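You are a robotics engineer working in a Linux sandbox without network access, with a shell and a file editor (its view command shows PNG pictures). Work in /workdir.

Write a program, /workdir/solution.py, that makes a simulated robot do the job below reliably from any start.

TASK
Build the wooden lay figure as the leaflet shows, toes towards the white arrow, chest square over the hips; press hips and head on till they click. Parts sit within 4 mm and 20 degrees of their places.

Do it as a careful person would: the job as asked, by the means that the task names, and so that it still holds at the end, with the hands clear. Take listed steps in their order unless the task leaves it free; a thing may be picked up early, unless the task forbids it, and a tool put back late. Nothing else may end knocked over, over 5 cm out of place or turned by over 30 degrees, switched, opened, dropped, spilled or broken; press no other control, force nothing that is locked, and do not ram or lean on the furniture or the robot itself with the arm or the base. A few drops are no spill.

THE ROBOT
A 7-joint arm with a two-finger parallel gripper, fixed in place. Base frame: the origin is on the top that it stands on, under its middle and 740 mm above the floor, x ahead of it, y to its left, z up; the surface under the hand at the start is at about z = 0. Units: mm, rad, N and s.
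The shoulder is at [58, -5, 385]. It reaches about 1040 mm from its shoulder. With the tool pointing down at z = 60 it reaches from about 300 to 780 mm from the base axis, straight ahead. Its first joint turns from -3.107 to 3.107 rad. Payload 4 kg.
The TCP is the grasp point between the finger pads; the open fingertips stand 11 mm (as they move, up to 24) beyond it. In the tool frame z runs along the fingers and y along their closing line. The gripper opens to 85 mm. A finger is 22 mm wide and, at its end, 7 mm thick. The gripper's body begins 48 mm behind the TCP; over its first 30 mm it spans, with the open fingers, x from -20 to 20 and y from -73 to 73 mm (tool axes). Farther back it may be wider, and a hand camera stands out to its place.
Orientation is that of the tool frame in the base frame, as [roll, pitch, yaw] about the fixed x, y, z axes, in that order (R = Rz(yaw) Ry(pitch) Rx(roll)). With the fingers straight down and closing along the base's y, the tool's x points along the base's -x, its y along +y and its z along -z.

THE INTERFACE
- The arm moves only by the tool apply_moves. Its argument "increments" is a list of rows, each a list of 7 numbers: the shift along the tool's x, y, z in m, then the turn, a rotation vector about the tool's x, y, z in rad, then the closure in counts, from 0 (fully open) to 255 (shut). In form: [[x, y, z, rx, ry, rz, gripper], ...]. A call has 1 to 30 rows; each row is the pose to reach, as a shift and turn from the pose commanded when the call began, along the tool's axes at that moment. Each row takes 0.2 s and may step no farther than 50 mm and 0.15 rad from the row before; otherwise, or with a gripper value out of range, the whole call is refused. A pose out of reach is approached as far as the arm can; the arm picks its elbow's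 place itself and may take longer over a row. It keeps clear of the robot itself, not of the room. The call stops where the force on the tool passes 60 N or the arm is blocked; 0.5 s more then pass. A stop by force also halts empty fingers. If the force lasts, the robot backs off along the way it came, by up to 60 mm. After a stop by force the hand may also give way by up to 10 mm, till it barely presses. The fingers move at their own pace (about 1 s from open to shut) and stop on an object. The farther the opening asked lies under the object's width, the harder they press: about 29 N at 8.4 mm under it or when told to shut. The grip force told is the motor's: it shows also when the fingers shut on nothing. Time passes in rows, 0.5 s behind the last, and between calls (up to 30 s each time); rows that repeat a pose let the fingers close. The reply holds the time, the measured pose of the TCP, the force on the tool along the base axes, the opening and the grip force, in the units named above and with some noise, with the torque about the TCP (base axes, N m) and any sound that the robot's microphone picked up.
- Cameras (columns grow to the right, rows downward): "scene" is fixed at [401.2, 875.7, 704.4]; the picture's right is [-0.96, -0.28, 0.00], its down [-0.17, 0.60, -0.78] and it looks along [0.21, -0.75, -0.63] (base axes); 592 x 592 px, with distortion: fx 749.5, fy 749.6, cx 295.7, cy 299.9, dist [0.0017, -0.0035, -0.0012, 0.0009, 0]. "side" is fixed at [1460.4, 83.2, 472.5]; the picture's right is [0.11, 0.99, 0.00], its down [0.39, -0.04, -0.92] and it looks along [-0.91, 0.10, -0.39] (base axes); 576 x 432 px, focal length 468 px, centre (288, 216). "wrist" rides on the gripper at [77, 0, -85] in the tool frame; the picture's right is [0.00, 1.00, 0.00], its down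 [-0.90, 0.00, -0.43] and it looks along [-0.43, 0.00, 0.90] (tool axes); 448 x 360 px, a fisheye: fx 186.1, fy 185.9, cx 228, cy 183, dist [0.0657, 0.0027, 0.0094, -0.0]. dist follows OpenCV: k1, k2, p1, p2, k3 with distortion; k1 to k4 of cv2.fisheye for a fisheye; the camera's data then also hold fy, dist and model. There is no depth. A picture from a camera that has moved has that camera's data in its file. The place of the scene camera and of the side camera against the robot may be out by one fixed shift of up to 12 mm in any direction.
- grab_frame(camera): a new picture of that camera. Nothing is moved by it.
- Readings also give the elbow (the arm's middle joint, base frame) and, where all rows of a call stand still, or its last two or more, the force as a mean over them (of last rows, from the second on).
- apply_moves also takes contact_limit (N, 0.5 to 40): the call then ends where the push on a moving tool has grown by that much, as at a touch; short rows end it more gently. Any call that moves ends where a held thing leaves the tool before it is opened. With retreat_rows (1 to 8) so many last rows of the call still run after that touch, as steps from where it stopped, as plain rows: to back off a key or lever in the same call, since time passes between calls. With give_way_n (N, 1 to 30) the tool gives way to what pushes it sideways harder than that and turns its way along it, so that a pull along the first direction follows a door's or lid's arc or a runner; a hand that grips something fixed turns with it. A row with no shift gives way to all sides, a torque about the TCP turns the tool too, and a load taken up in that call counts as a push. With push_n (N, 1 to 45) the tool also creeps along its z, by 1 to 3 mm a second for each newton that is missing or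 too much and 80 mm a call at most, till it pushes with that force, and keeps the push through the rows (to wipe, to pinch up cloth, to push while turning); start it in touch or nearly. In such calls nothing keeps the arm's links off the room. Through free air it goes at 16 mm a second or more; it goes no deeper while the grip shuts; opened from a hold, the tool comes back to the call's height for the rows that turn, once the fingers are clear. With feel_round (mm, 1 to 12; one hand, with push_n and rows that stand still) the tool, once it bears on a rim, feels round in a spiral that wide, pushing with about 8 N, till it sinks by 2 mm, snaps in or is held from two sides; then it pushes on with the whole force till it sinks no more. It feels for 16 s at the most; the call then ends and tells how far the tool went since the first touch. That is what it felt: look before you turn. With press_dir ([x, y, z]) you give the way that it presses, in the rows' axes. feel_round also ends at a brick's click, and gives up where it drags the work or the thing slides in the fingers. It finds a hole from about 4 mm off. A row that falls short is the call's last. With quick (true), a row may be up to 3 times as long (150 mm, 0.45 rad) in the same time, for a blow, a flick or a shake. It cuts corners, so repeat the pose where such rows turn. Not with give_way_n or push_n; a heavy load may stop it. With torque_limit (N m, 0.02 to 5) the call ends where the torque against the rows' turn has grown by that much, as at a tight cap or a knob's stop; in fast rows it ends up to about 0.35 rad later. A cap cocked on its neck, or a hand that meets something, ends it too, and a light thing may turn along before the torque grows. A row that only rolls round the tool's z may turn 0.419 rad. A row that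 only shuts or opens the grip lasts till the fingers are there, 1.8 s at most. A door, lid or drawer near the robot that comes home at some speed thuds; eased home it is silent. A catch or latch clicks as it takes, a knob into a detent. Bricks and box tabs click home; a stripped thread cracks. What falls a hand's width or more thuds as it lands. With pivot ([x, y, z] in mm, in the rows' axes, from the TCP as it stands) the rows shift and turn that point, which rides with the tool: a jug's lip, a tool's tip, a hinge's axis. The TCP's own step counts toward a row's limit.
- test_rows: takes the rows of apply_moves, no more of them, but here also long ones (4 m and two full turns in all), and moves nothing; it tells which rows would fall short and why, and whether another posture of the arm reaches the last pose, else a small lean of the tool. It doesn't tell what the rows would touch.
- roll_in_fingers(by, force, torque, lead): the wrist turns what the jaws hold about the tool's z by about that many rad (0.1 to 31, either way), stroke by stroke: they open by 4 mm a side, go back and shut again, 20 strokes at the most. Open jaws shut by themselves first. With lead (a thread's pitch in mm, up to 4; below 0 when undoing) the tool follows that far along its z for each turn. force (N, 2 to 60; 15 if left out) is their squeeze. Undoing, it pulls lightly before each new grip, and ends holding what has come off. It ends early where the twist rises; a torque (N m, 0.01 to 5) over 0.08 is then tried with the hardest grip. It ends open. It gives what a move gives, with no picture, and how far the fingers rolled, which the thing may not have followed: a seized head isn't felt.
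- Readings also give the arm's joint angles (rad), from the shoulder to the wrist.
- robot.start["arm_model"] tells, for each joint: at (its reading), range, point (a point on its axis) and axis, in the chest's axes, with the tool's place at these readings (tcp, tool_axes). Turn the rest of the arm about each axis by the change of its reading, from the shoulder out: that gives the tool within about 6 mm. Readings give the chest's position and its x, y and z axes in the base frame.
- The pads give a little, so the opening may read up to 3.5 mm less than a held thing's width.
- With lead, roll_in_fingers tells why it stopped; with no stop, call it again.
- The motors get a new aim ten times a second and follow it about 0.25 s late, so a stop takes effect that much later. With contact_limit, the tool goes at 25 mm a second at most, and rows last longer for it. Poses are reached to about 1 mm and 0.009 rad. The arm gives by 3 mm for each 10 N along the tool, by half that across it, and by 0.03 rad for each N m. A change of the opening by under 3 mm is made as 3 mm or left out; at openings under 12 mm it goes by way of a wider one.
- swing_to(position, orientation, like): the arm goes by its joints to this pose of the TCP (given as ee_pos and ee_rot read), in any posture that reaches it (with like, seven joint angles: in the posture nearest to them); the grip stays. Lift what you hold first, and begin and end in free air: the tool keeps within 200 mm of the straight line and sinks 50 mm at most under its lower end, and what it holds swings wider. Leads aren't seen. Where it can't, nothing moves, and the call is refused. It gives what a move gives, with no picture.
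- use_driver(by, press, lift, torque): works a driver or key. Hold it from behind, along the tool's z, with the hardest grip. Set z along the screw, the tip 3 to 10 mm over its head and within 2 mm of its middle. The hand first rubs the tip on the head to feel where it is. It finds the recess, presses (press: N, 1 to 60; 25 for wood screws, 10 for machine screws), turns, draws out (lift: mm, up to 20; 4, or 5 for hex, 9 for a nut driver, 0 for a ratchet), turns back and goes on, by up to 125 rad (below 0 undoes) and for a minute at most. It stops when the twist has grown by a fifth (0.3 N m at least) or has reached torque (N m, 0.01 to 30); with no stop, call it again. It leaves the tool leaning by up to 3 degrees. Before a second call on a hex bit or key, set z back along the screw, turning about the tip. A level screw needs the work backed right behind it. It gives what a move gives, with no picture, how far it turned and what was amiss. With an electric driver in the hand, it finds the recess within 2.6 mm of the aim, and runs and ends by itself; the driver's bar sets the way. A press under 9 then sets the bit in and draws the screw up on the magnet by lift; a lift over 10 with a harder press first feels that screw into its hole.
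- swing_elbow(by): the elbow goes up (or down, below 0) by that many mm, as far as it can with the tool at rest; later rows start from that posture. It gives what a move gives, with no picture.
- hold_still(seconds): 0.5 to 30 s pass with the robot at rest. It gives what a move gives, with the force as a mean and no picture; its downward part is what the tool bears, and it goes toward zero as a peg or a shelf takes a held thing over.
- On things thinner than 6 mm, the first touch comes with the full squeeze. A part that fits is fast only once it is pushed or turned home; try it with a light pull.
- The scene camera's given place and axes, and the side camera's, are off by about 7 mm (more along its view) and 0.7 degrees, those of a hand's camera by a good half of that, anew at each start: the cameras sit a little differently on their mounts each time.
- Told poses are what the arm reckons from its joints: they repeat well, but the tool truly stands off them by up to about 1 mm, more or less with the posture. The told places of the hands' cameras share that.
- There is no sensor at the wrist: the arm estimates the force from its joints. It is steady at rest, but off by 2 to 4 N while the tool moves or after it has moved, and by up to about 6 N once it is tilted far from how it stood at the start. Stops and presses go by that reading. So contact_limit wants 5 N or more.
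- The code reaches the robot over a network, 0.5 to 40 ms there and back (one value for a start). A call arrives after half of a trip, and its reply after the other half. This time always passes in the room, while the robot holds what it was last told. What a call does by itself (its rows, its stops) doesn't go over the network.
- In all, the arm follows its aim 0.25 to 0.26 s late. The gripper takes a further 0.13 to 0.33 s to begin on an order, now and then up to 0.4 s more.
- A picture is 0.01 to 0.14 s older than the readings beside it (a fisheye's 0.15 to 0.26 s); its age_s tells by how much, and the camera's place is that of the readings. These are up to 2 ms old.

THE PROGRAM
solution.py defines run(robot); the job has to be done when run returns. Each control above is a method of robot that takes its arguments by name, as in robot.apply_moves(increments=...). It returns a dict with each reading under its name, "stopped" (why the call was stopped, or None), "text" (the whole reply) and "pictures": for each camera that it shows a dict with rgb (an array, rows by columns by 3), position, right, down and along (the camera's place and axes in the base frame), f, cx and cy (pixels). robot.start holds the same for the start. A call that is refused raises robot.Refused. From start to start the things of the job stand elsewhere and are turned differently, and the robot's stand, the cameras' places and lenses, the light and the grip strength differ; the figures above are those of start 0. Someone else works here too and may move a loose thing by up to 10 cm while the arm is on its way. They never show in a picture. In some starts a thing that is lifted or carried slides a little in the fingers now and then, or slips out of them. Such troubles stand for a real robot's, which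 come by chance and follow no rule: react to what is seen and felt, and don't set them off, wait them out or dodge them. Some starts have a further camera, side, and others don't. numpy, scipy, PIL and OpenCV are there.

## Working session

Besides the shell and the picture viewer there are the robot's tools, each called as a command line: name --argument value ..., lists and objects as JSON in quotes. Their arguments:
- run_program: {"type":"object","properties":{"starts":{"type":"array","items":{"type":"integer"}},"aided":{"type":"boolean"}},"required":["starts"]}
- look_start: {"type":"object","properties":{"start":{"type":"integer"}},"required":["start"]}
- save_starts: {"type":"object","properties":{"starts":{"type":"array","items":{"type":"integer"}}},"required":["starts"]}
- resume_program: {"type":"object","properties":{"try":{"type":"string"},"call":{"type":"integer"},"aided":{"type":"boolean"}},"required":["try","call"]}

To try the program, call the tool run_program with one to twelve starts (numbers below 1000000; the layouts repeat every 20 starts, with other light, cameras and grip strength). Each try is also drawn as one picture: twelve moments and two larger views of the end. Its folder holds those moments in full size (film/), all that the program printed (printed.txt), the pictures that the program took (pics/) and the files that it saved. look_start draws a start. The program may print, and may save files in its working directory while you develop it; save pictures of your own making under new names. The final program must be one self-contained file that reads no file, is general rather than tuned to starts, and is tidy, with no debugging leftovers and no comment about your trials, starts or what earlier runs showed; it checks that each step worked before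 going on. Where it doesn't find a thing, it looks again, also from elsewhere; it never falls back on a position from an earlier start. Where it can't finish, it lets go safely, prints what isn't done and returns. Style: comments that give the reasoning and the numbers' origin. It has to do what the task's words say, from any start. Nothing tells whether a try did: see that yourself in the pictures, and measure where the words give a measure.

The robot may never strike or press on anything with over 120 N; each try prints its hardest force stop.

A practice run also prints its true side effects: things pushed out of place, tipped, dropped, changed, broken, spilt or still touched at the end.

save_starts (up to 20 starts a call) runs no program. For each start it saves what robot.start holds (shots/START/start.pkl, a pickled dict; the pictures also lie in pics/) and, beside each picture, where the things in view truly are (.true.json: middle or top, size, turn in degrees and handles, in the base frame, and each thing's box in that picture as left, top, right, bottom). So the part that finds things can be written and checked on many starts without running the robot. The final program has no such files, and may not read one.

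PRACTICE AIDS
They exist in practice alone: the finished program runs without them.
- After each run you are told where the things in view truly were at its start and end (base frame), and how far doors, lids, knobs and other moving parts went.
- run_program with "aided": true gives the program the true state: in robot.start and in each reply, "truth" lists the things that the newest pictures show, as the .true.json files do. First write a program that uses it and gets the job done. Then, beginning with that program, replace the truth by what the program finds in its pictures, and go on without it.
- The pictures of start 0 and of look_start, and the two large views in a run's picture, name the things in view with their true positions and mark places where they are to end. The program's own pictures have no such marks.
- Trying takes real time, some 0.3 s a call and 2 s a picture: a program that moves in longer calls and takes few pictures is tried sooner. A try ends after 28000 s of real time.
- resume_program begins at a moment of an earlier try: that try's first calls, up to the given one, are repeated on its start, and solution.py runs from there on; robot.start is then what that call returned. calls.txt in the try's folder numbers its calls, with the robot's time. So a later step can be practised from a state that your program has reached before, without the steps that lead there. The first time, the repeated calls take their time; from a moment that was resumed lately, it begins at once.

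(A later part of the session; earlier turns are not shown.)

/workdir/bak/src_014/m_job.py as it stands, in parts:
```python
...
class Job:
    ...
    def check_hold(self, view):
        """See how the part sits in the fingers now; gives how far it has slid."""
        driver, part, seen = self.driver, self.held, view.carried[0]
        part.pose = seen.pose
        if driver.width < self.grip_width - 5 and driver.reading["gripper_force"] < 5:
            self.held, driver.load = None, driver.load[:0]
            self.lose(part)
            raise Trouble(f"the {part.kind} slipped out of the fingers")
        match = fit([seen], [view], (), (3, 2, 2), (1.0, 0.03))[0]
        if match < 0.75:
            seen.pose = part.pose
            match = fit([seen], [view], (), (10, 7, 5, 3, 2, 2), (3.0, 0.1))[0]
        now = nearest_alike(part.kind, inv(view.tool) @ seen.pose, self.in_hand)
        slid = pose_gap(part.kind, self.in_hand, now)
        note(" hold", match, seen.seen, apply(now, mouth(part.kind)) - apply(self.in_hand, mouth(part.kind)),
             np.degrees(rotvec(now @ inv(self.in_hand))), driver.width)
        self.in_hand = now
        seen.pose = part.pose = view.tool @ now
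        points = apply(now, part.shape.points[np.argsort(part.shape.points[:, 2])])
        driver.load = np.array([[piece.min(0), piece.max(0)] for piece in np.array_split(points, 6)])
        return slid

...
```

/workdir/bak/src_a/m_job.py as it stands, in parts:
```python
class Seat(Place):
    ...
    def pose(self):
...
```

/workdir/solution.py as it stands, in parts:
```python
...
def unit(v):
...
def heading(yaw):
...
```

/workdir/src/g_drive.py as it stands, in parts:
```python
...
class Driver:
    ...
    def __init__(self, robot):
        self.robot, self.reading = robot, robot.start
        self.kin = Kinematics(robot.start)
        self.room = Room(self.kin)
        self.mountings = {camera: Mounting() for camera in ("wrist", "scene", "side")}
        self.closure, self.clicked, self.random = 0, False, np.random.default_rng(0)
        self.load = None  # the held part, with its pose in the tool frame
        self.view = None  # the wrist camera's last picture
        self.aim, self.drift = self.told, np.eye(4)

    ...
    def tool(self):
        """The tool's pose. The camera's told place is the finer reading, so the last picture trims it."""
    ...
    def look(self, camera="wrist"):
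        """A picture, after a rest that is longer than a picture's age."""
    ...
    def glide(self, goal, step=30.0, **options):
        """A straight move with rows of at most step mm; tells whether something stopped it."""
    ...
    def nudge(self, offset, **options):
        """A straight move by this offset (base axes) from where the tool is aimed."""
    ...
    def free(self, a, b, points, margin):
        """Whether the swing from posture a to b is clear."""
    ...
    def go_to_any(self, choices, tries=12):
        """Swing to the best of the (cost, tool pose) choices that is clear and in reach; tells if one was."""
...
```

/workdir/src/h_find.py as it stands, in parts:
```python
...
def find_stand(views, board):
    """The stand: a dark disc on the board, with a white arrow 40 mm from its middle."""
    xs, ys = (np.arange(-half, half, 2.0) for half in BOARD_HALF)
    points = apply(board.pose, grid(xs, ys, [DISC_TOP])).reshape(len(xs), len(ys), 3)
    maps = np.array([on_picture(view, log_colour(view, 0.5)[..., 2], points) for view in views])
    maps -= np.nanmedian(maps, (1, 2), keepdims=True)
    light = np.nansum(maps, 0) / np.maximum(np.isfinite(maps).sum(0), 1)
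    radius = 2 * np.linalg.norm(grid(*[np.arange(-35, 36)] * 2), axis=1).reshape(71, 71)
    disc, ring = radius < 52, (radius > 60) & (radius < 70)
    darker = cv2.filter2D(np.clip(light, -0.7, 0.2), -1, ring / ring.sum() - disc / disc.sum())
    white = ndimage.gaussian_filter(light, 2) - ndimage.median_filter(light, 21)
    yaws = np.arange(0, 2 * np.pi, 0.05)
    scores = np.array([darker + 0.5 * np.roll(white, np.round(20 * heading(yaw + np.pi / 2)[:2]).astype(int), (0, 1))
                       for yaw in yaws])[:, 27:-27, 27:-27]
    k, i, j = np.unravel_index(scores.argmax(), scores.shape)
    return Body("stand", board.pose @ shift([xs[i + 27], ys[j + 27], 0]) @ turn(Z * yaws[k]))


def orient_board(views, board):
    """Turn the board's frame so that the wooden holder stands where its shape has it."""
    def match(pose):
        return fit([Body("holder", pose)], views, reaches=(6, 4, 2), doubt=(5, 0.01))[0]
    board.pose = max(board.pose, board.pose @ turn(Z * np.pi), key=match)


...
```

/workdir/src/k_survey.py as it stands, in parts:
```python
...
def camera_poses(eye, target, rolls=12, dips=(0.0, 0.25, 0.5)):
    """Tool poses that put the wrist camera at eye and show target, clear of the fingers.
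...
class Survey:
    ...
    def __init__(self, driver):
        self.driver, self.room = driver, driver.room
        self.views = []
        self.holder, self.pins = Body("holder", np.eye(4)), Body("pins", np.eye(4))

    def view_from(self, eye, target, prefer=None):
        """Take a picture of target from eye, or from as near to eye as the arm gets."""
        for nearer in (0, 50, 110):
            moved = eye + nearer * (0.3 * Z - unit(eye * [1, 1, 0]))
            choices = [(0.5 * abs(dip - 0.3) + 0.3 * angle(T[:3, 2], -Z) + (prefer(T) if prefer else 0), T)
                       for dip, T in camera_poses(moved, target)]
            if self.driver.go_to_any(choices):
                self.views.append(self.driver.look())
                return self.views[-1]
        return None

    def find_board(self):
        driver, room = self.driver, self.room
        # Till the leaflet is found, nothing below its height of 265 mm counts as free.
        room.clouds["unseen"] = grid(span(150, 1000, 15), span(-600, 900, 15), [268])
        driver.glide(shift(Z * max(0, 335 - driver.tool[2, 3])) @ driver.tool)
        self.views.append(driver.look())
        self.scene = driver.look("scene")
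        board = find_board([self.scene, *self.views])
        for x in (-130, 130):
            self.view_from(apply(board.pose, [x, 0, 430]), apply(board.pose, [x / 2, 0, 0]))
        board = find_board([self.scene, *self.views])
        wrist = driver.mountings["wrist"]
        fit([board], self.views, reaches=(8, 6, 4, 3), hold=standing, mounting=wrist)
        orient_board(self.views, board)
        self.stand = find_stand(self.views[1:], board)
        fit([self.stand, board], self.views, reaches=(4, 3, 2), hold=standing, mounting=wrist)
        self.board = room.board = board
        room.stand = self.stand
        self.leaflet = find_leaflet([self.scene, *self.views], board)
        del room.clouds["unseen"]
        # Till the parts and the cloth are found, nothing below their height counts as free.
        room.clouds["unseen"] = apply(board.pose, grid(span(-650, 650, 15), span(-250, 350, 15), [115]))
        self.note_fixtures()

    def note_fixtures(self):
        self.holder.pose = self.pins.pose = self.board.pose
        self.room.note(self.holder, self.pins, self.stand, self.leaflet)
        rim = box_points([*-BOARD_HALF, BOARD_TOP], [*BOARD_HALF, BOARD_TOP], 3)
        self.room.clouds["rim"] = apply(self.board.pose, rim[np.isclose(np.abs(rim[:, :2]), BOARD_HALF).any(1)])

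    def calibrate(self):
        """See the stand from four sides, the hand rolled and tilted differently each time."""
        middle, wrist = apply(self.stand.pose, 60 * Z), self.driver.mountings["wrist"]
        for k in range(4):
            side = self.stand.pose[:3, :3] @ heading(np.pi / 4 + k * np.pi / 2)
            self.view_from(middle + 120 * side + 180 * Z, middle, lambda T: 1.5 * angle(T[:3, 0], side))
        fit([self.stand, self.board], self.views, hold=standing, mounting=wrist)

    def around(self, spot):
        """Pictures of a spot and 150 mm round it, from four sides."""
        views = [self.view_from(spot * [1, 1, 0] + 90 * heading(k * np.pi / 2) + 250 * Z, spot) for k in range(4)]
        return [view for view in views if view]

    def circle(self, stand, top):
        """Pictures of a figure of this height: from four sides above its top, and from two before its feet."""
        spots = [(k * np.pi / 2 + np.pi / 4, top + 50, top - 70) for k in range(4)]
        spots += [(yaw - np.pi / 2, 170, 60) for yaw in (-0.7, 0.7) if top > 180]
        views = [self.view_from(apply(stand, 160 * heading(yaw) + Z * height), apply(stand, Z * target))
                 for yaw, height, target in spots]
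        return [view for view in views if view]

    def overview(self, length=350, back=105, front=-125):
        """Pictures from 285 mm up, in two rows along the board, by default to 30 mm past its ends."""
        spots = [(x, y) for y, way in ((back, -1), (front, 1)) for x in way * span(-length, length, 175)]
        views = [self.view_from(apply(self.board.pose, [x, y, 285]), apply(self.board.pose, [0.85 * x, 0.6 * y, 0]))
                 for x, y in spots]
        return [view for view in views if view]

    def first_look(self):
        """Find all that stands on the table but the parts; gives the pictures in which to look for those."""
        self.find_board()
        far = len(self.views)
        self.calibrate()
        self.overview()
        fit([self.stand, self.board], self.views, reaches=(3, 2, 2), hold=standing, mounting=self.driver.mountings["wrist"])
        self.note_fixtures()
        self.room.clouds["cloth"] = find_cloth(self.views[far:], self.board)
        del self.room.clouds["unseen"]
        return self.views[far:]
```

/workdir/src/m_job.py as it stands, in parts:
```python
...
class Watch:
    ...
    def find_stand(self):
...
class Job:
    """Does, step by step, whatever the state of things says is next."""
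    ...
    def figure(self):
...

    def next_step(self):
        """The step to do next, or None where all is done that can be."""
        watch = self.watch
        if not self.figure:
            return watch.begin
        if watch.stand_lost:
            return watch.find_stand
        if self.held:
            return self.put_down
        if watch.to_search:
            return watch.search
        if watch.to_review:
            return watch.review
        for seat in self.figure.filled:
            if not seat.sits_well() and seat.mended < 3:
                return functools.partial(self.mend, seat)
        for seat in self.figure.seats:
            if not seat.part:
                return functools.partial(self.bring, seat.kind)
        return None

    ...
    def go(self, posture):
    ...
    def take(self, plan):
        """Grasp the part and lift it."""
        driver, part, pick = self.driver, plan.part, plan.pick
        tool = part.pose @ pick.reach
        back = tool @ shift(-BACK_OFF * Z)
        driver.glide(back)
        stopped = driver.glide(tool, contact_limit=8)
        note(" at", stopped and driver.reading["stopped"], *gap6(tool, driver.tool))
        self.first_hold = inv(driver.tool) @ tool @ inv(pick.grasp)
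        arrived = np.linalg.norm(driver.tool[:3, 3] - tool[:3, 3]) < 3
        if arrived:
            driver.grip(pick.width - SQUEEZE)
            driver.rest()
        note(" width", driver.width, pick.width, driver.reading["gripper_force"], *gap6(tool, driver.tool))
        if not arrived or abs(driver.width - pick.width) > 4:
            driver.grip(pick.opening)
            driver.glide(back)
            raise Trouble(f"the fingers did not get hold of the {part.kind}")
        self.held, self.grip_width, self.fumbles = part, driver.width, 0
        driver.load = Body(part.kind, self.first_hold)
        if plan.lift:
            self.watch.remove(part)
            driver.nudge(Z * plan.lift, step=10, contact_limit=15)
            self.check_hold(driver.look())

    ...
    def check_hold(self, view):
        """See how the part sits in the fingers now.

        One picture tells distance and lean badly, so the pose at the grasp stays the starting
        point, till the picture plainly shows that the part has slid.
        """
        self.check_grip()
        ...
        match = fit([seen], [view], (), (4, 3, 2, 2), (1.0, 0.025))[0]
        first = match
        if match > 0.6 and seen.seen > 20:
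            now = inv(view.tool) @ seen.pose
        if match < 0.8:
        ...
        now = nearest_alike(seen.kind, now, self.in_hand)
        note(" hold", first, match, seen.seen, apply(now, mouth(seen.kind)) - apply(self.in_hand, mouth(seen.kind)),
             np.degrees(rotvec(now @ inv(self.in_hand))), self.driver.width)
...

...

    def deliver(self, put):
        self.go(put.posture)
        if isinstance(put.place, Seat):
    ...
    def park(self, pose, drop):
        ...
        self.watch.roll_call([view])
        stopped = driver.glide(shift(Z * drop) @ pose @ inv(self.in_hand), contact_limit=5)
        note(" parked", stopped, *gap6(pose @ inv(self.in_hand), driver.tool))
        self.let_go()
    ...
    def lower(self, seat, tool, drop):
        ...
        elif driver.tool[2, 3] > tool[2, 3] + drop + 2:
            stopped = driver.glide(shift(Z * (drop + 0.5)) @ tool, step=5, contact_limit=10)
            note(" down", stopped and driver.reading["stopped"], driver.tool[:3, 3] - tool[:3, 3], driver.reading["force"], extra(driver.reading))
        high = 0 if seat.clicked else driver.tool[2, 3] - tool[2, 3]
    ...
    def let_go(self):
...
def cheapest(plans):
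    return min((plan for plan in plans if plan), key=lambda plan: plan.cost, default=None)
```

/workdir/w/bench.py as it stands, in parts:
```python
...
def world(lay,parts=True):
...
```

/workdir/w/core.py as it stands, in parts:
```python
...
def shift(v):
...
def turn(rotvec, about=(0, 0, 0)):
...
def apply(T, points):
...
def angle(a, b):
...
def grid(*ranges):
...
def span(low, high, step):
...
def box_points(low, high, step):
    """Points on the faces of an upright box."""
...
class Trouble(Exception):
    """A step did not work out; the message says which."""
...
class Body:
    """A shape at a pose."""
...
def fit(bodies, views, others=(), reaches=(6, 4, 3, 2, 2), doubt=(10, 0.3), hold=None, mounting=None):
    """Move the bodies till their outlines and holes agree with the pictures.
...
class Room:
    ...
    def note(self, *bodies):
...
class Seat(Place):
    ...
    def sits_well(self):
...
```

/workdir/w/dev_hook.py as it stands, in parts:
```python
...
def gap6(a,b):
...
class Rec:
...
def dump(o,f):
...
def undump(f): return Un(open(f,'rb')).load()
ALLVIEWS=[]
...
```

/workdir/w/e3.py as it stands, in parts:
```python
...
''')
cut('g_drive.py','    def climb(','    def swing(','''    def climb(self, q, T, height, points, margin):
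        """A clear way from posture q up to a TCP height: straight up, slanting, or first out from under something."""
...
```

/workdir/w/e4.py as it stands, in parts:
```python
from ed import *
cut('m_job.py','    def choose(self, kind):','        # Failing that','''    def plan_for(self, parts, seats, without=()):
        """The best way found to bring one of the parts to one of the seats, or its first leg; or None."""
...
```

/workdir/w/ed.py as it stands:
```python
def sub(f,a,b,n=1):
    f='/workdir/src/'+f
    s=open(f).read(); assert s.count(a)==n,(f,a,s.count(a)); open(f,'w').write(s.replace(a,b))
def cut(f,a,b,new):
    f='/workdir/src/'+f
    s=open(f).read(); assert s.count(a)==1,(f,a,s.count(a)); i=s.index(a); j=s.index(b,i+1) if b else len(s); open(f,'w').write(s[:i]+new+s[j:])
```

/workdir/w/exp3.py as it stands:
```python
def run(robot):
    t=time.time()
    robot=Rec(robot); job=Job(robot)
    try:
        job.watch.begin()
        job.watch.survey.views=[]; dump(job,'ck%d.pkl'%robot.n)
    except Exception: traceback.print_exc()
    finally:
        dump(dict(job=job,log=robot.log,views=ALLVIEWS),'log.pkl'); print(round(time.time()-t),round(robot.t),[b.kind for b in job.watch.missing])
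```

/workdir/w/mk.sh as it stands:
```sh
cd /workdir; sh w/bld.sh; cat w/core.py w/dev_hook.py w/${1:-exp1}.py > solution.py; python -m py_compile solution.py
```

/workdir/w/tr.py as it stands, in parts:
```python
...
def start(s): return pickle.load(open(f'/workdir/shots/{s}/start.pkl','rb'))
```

```bash
cd /workdir/w; export OMP_NUM_THREADS=1 OPENBLAS_NUM_THREADS=1; python - <<'E'
from ed import *
sub('h_find.py','''    return Body("stand", board.pose @ shift([xs[i + 27], ys[j + 27], 0]) @ turn(Z * yaws[k]))
''','''    stand = Body("stand", board.pose @ shift([xs[i + 27], ys[j + 27], 0]) @ turn(Z * yaws[k]))
    fit([stand], views, reaches=(8, 6, 4, 3), hold=standing)
    return stand
''')
sub('h_find.py','''    def match(pose):
        return fit([Body("holder", pose)], views, reaches=(6, 4, 2), doubt=(5, 0.01))[0]
''','''    def match(pose):
        return fit([Body("holder", pose)], views, reaches=(6, 4, 2), doubt=(5, 0.01))[0]

''')
cut('k_survey.py','    def find_board(self):','    def note_fixtures','''    def find_board(self):
        """Find the board and the stand from high up: first roughly, then from right above."""
        driver, room, wrist = self.driver, self.room, self.driver.mountings["wrist"]
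        # Till the leaflet is found, nothing below its height of 265 mm counts as free.
        room.clouds["unseen"] = grid(span(150, 1000, 15), span(-900, 900, 15), [268])
        driver.glide(shift(Z * max(0, 335 - driver.tool[2, 3])) @ driver.tool)
        again, self.views, wrist.error = bool(self.views), [driver.look()], np.eye(4)
        if again:
            for way in map(heading, np.array([-0.6, 0, 0.6]) + driver.random.uniform(-0.3, 0.3)):
                self.view_from(450 * way + 480 * Z, 560 * way)
        self.fixed = [driver.look(camera) for camera in ("scene", "side") if camera in driver.robot.start["pictures"]]
        board = find_board(self.fixed[:1] + self.views)
        for x in (-130, 130):
            self.view_from(apply(board.pose, [x, 0, 430]), apply(board.pose, [x / 2, 0, 0]))
        board = find_board(self.fixed[:1] + self.views)
        fit([board], self.views, reaches=(8, 6, 4, 3), hold=standing, mounting=wrist)
        orient_board(self.views, board)
        self.board, self.stand = board, find_stand(self.views[-2:], board)
        self.settle((4, 3, 2))
        room.board, room.stand = self.board, self.stand
        self.find_leaflet()
        # Till the parts and the cloth are found, nothing below their height counts as free.
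        room.clouds["unseen"] = apply(board.pose, grid(span(-650, 650, 15), span(-250, 350, 15), [115]))
        self.note_fixtures()

    def settle(self, reaches):
        """Fit stand, board and the wrist camera's mounting to all pictures. A wrong place matches under 40%."""
        matches = fit([self.stand, self.board], self.views, (), reaches, hold=standing, mounting=self.driver.mountings["wrist"])
        note("settle", matches)
        if matches.min() < 0.6:
            raise Trouble("the board and the stand were not made out")

    def find_leaflet(self):
        """Where the leaflet is not made out for sure, all the strip behind the board is kept out of."""
        self.leaflet = find_leaflet(self.fixed[:1] + self.views, self.board)
        self.room.clouds["strip"] = apply(self.board.pose, box_points([-400, 150, 0], [400, 380, 265], 12))
        if fit([self.leaflet], self.views, reaches=(8, 6, 4, 2), hold=standing)[0] > 0.4:
            del self.room.clouds["strip"]

''')
sub('k_survey.py','''        self.fixed = [driver.look(camera) for camera in ("scene", "side") if camera in driver.robot.start["pictures"]]
''','''        self.scene = driver.look("scene")
''')
s=open('/workdir/src/k_survey.py').read().replace('self.fixed[:1] + self.views','[self.scene, *self.views]'); open('/workdir/src/k_survey.py','w').write(s)
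sub('k_survey.py','''        middle, wrist = apply(self.stand.pose, 60 * Z), self.driver.mountings["wrist"]
''','''        middle = apply(self.stand.pose, 60 * Z)
''')
sub('k_survey.py','''        fit([self.stand, self.board], self.views, hold=standing, mounting=wrist)
''','''        self.settle((6, 4, 3, 2, 2))
        # Only the arrow tells the stand's front from its back, and it shows best in these pictures.
        turned = [Body("stand", self.stand.pose @ turn(Z * yaw)) for yaw in (0, np.pi)]
        self.stand.pose = turned[fit(turned, self.views, reaches=(2,), hold=standing).argmax()].pose
''')
sub('k_survey.py','''        fit([self.stand, self.board], self.views, reaches=(3, 2, 2), hold=standing, mounting=self.driver.mountings["wrist"])
        self.note_fixtures()
''','''        self.settle((3, 2, 2))
        if "strip" in self.room.clouds:
            self.find_leaflet()
        self.note_fixtures()
''')
sub('k_survey.py','''        self.views = []
''','''        self.views = []  # the wrist camera's pictures of the first look
        self.scene = self.board = self.stand = self.leaflet = None
''')
sub('k_survey.py','''                self.views.append(self.driver.look())
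                return self.views[-1]
''','''                self.views.append(self.driver.look())
                return self.views[-1]
''')
sub('g_drive.py','("wrist", "scene", "side")','("wrist", "scene")')
sub('m_job.py','''    def next_step(self):
''','''    def work(self):
        """Go on till all is done, or till one part has had 15 setbacks; a clean build takes under 20 steps."""
        for _ in range(100):
            step = self.next_step()
            if not step or self.unrest > 1.5:
                return
            self.attempt(step)

    def attempt(self, step):
        """After a step that went wrong, the state of things says what is next. A fit may also fail in its numbers."""
        try:
            step()
        except (Trouble, ValueError, self.driver.robot.Refused) as trouble:
            print(f"Setback: {trouble}.")
            note("TROUBLE", trouble, "" if isinstance(trouble, Trouble) else traceback.format_exc())
            self.unrest += 0.1

    def finish(self):
        """Set down what is still held, take the hand away, and tell how things stand."""
        self.fumbles = 3
        for step in (self.put_down, self.put_down, self.put_down_here):
            if self.held:
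                self.attempt(step)
        if self.figure:
            self.attempt(self.withdraw)
            undone = [f"a {seat.kind} is not in the figure" if not seat.part else f"the {seat.kind} is not home"
                      for seat in self.figure.seats if not (seat.part and seat.sits_well())]
        else:
            undone = ["nothing is built, as the stand was not found"]
        print("Not done: " + "; ".join(undone) + "." if undone else "The figure is built.")

    def withdraw(self):
        """Bring the hand well above all that is on the table, on the robot's side of the figure."""
        stand = self.figure.stand.pose[:3, 3]
        eye = 0.7 * stand + 520 * Z
        if not self.driver.go_to_any([(angle(T[:3, 2], -Z), T) for _, T in camera_poses(eye, stand)]):
            self.driver.nudge(100 * Z, contact_limit=8)

    def next_step(self):
''')
sub('m_job.py','''    def deliver(self, put):
''','''    def put_down_here(self):
        """The last resort: lower the held part till it touches, and let go."""
        driver = self.driver
        lowest = apply(driver.tool @ self.in_hand, self.held.shape.hull)[:, 2].min()
        driver.nudge(-Z * lowest, step=15, contact_limit=6)
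        self.let_go()

    def deliver(self, put):
''')
open('/workdir/src/m_job.py','a').write('''
def run(robot):
    job = Job(robot)
    try:
        job.work()
    finally:
        job.finish()
''')
s=open('/workdir/src/m_job.py').read().replace('default=None)\n\n\ndef run','default=None)\n\n\ndef run').replace('default=None)\n\ndef run','default=None)\n\n\ndef run'); open('/workdir/src/m_job.py','w').write(s)
E
tail -15 ../src/m_job.py
cat > exp1.py <<'E'

RESUME=None
CAP=1500
_next=Job.next_step
def next_step(s):
    if Rec.me.n>CAP: note('END cap'); return None
    step=_next(s)
    if not step: note('END')
    elif s.figure: s.watch.survey.views=[]; dump(s,'ck%d.pkl'%Rec.me.n)
    return step
Job.next_step=next_step
def run(robot):
    t=time.time()
    if RESUME:
        robot=Rec(robot,RESUME[1]); job=undump('/workdir/runs/%s/ck%d.pkl'%RESUME); job.driver.reading=robot.start
    else:
        robot=Rec(robot); job=Job(robot)
    try:
        try: job.work()
        finally: job.finish()
    except Exception: traceback.print_exc()
    finally:
        dump(dict(job=job,log=robot.log,views=ALLVIEWS),'log.pkl'); print(round(time.time()-t),round(robot.t))
E
sh mk.sh exp1; python - <<'E' 2>&1 | grep -v Warn
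from bench import *
for lay in (0,1,7,12,16):
    job,B=world(lay,False); sv=job.watch.survey; W=[v for v in B['views'] if v.width is not None]
    for V in (W[1:3],W[3:7]):
        s2=find_stand(V,sv.board); print(lay,*gap6(sv.stand.pose,s2.pose))
E
df -h /workdir | tail -1; du -sh /workdir/runs
```

```text
            driver.glide(shift(Z * (driver.tool[2, 3] - tool[2, 3])) @ tool)
            driver.clicked = False
            self.lower(seat, tool, 0)


def cheapest(plans):
    return min((plan for plan in plans if plan), key=lambda plan: plan.cost, default=None)


def run(robot):
    job = Job(robot)
    try:
        job.work()
    finally:
        job.finish()
0 [-0.01 -0.1  -0.4 ] [ 0.01 -0.01  0.47]
0 [ 0.02  0.02 -0.16] [ 0.01  0.   -0.16]
1 [-0.26  0.49 -0.35] [-0.02  0.01 -0.04]
1 [-0.   -0.05 -0.13] [ 0.01 -0.01 -0.13]
7 [-0.06  0.66 -0.34] [-0.01 -0.01  0.21]
7 [-0.04 -0.05 -0.32] [-0.01 -0.01  0.07]
12 [ 0.02  0.24 -0.06] [-0.02 -0.01 -0.4 ]
12 [ 0.13 -0.01 -0.06] [ 0.01 -0.01 -0.08]
16 [-0.35  0.42 -0.51] [ 0.01 -0.02  0.53]
16 [ 0.18 -0.2  -0.28] [ 0.02  0.01 -0.39]
/dev/vda        252G  4.3G   77G   6% /
2.7G	/workdir/runs
```

```bash
cd /workdir/w; export OMP_NUM_THREADS=1 OPENBLAS_NUM_THREADS=1; python - <<'E'
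from ed import *
cut('k_survey.py','    def view_from(self','    def find_board','''    def views_from(self, spots):
        """Pictures for (eye, target) pairs, each from as near to its eye as the arm gets.

        A pair may have a third entry: the direction in which the camera should stand off the hand.
        """
        views = []
        for eye, target, *side in spots:
            for nearer in (0, 50, 110):
                moved = eye + nearer * (0.3 * Z - unit(eye * [1, 1, 0]))
                choices = [(0.5 * abs(dip - 0.3) + 0.3 * angle(T[:3, 2], -Z) + sum(1.5 * angle(T[:3, 0], s) for s in side), T)
                           for dip, T in camera_poses(moved, target)]
                if self.driver.go_to_any(choices):
                    views.append(self.driver.look())
                    break
        return views

''')
sub('k_survey.py','''            for way in map(heading, np.array([-0.6, 0, 0.6]) + driver.random.uniform(-0.3, 0.3)):
                self.view_from(450 * way + 480 * Z, 560 * way)
''','''            ways = map(heading, np.array([-0.6, 0, 0.6]) + driver.random.uniform(-0.3, 0.3))
            self.views += self.views_from((450 * way + 480 * Z, 560 * way) for way in ways)
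''')
sub('k_survey.py','''        for x in (-130, 130):
            self.view_from(apply(board.pose, [x, 0, 430]), apply(board.pose, [x / 2, 0, 0]))
''','''        self.views += self.views_from(apply(board.pose, [[x, 0, 430], [x / 2, 0, 0]]) for x in (-130, 130))
''')
sub('k_survey.py','''        for k in range(4):
            side = self.stand.pose[:3, :3] @ heading(np.pi / 4 + k * np.pi / 2)
            self.view_from(middle + 120 * side + 180 * Z, middle, lambda T: 1.5 * angle(T[:3, 0], side))
''','''        sides = [self.stand.pose[:3, :3] @ heading(np.pi / 4 + k * np.pi / 2) for k in range(4)]
        self.views += self.views_from((middle + 120 * side + 180 * Z, middle, side) for side in sides)
''')
sub('k_survey.py','''        views = [self.view_from(spot * [1, 1, 0] + 90 * heading(k * np.pi / 2) + 250 * Z, spot) for k in range(4)]
        return [view for view in views if view]
''','''        return self.views_from((spot * [1, 1, 0] + 90 * heading(k * np.pi / 2) + 250 * Z, spot) for k in range(4))
''')
sub('k_survey.py','''        views = [self.view_from(apply(stand, 160 * heading(yaw) + Z * height), apply(stand, Z * target))
                 for yaw, height, target in spots]
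        return [view for view in views if view]
''','''        return self.views_from(apply(stand, [160 * heading(yaw) + Z * eye, Z * target]) for yaw, eye, target in spots)
''')
sub('k_survey.py','''        views = [self.view_from(apply(self.board.pose, [x, y, 285]), apply(self.board.pose, [0.85 * x, 0.6 * y, 0]))
                 for x, y in spots]
        return [view for view in views if view]
''','''        return self.views_from(apply(self.board.pose, [[x, y, 285], [0.85 * x, 0.6 * y, 0]]) for x, y in spots)
''')
sub('k_survey.py','''        self.overview()
''','''        self.views += self.overview()
''')
sub('m_job.py','''        stopped = driver.glide(tool, contact_limit=8)
        note(" at", stopped and driver.reading["stopped"],''','''        driver.glide(tool, contact_limit=8)
        note(" at", driver.reading["stopped"],''')
sub('m_job.py','''        first = match
''','')
sub('m_job.py','note(" hold", first, match,','note(" hold", match,')
sub('m_job.py','''        stopped = driver.glide(shift(Z * drop) @ pose @ inv(self.in_hand), contact_limit=5)
        note(" parked", stopped,''','''        driver.glide(shift(Z * drop) @ pose @ inv(self.in_hand), contact_limit=5)
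        note(" parked", driver.reading["stopped"],''')
sub('m_job.py','''            stopped = driver.glide(shift(Z * (drop + 0.5)) @ tool, step=5, contact_limit=10)
            note(" down", stopped and driver.reading["stopped"],''','''            driver.glide(shift(Z * (drop + 0.5)) @ tool, step=5, contact_limit=10)
            note(" down", driver.reading["stopped"],''')
E
cat > fin.py <<'E'
# builds the final file: the sources without the note(...) statements
import ast,glob,sys
s=''.join(open(f).read() for f in sorted(glob.glob('/workdir/src/[a-z]_*.py')))
def isnote(n): return isinstance(n,ast.Expr) and isinstance(n.value,ast.Call) and getattr(n.value.func,'id','')=='note'
drop=set()
for n in ast.walk(ast.parse(s)):
    if isnote(n) or (isinstance(n,ast.If) and not n.orelse and all(map(isnote,n.body))): drop|=set(range(n.lineno,n.end_lineno+1))
out=''.join(l for i,l in enumerate(s.splitlines(True),1) if i not in drop).rstrip()+'\n'
compile(out,'x','exec'); open(sys.argv[1] if len(sys.argv)>1 else '/workdir/solution.py','w').write(out)
print(len(out.splitlines()),'lines; long:',sum(len(l)>120 for l in out.splitlines()))
E
python fin.py /tmp/final.py; python -m pyflakes /tmp/final.py 2>&1 | head -5; sh mk.sh exp1
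```

```text
2455 lines; long: 27
python3.13: No module named pyflakes
```

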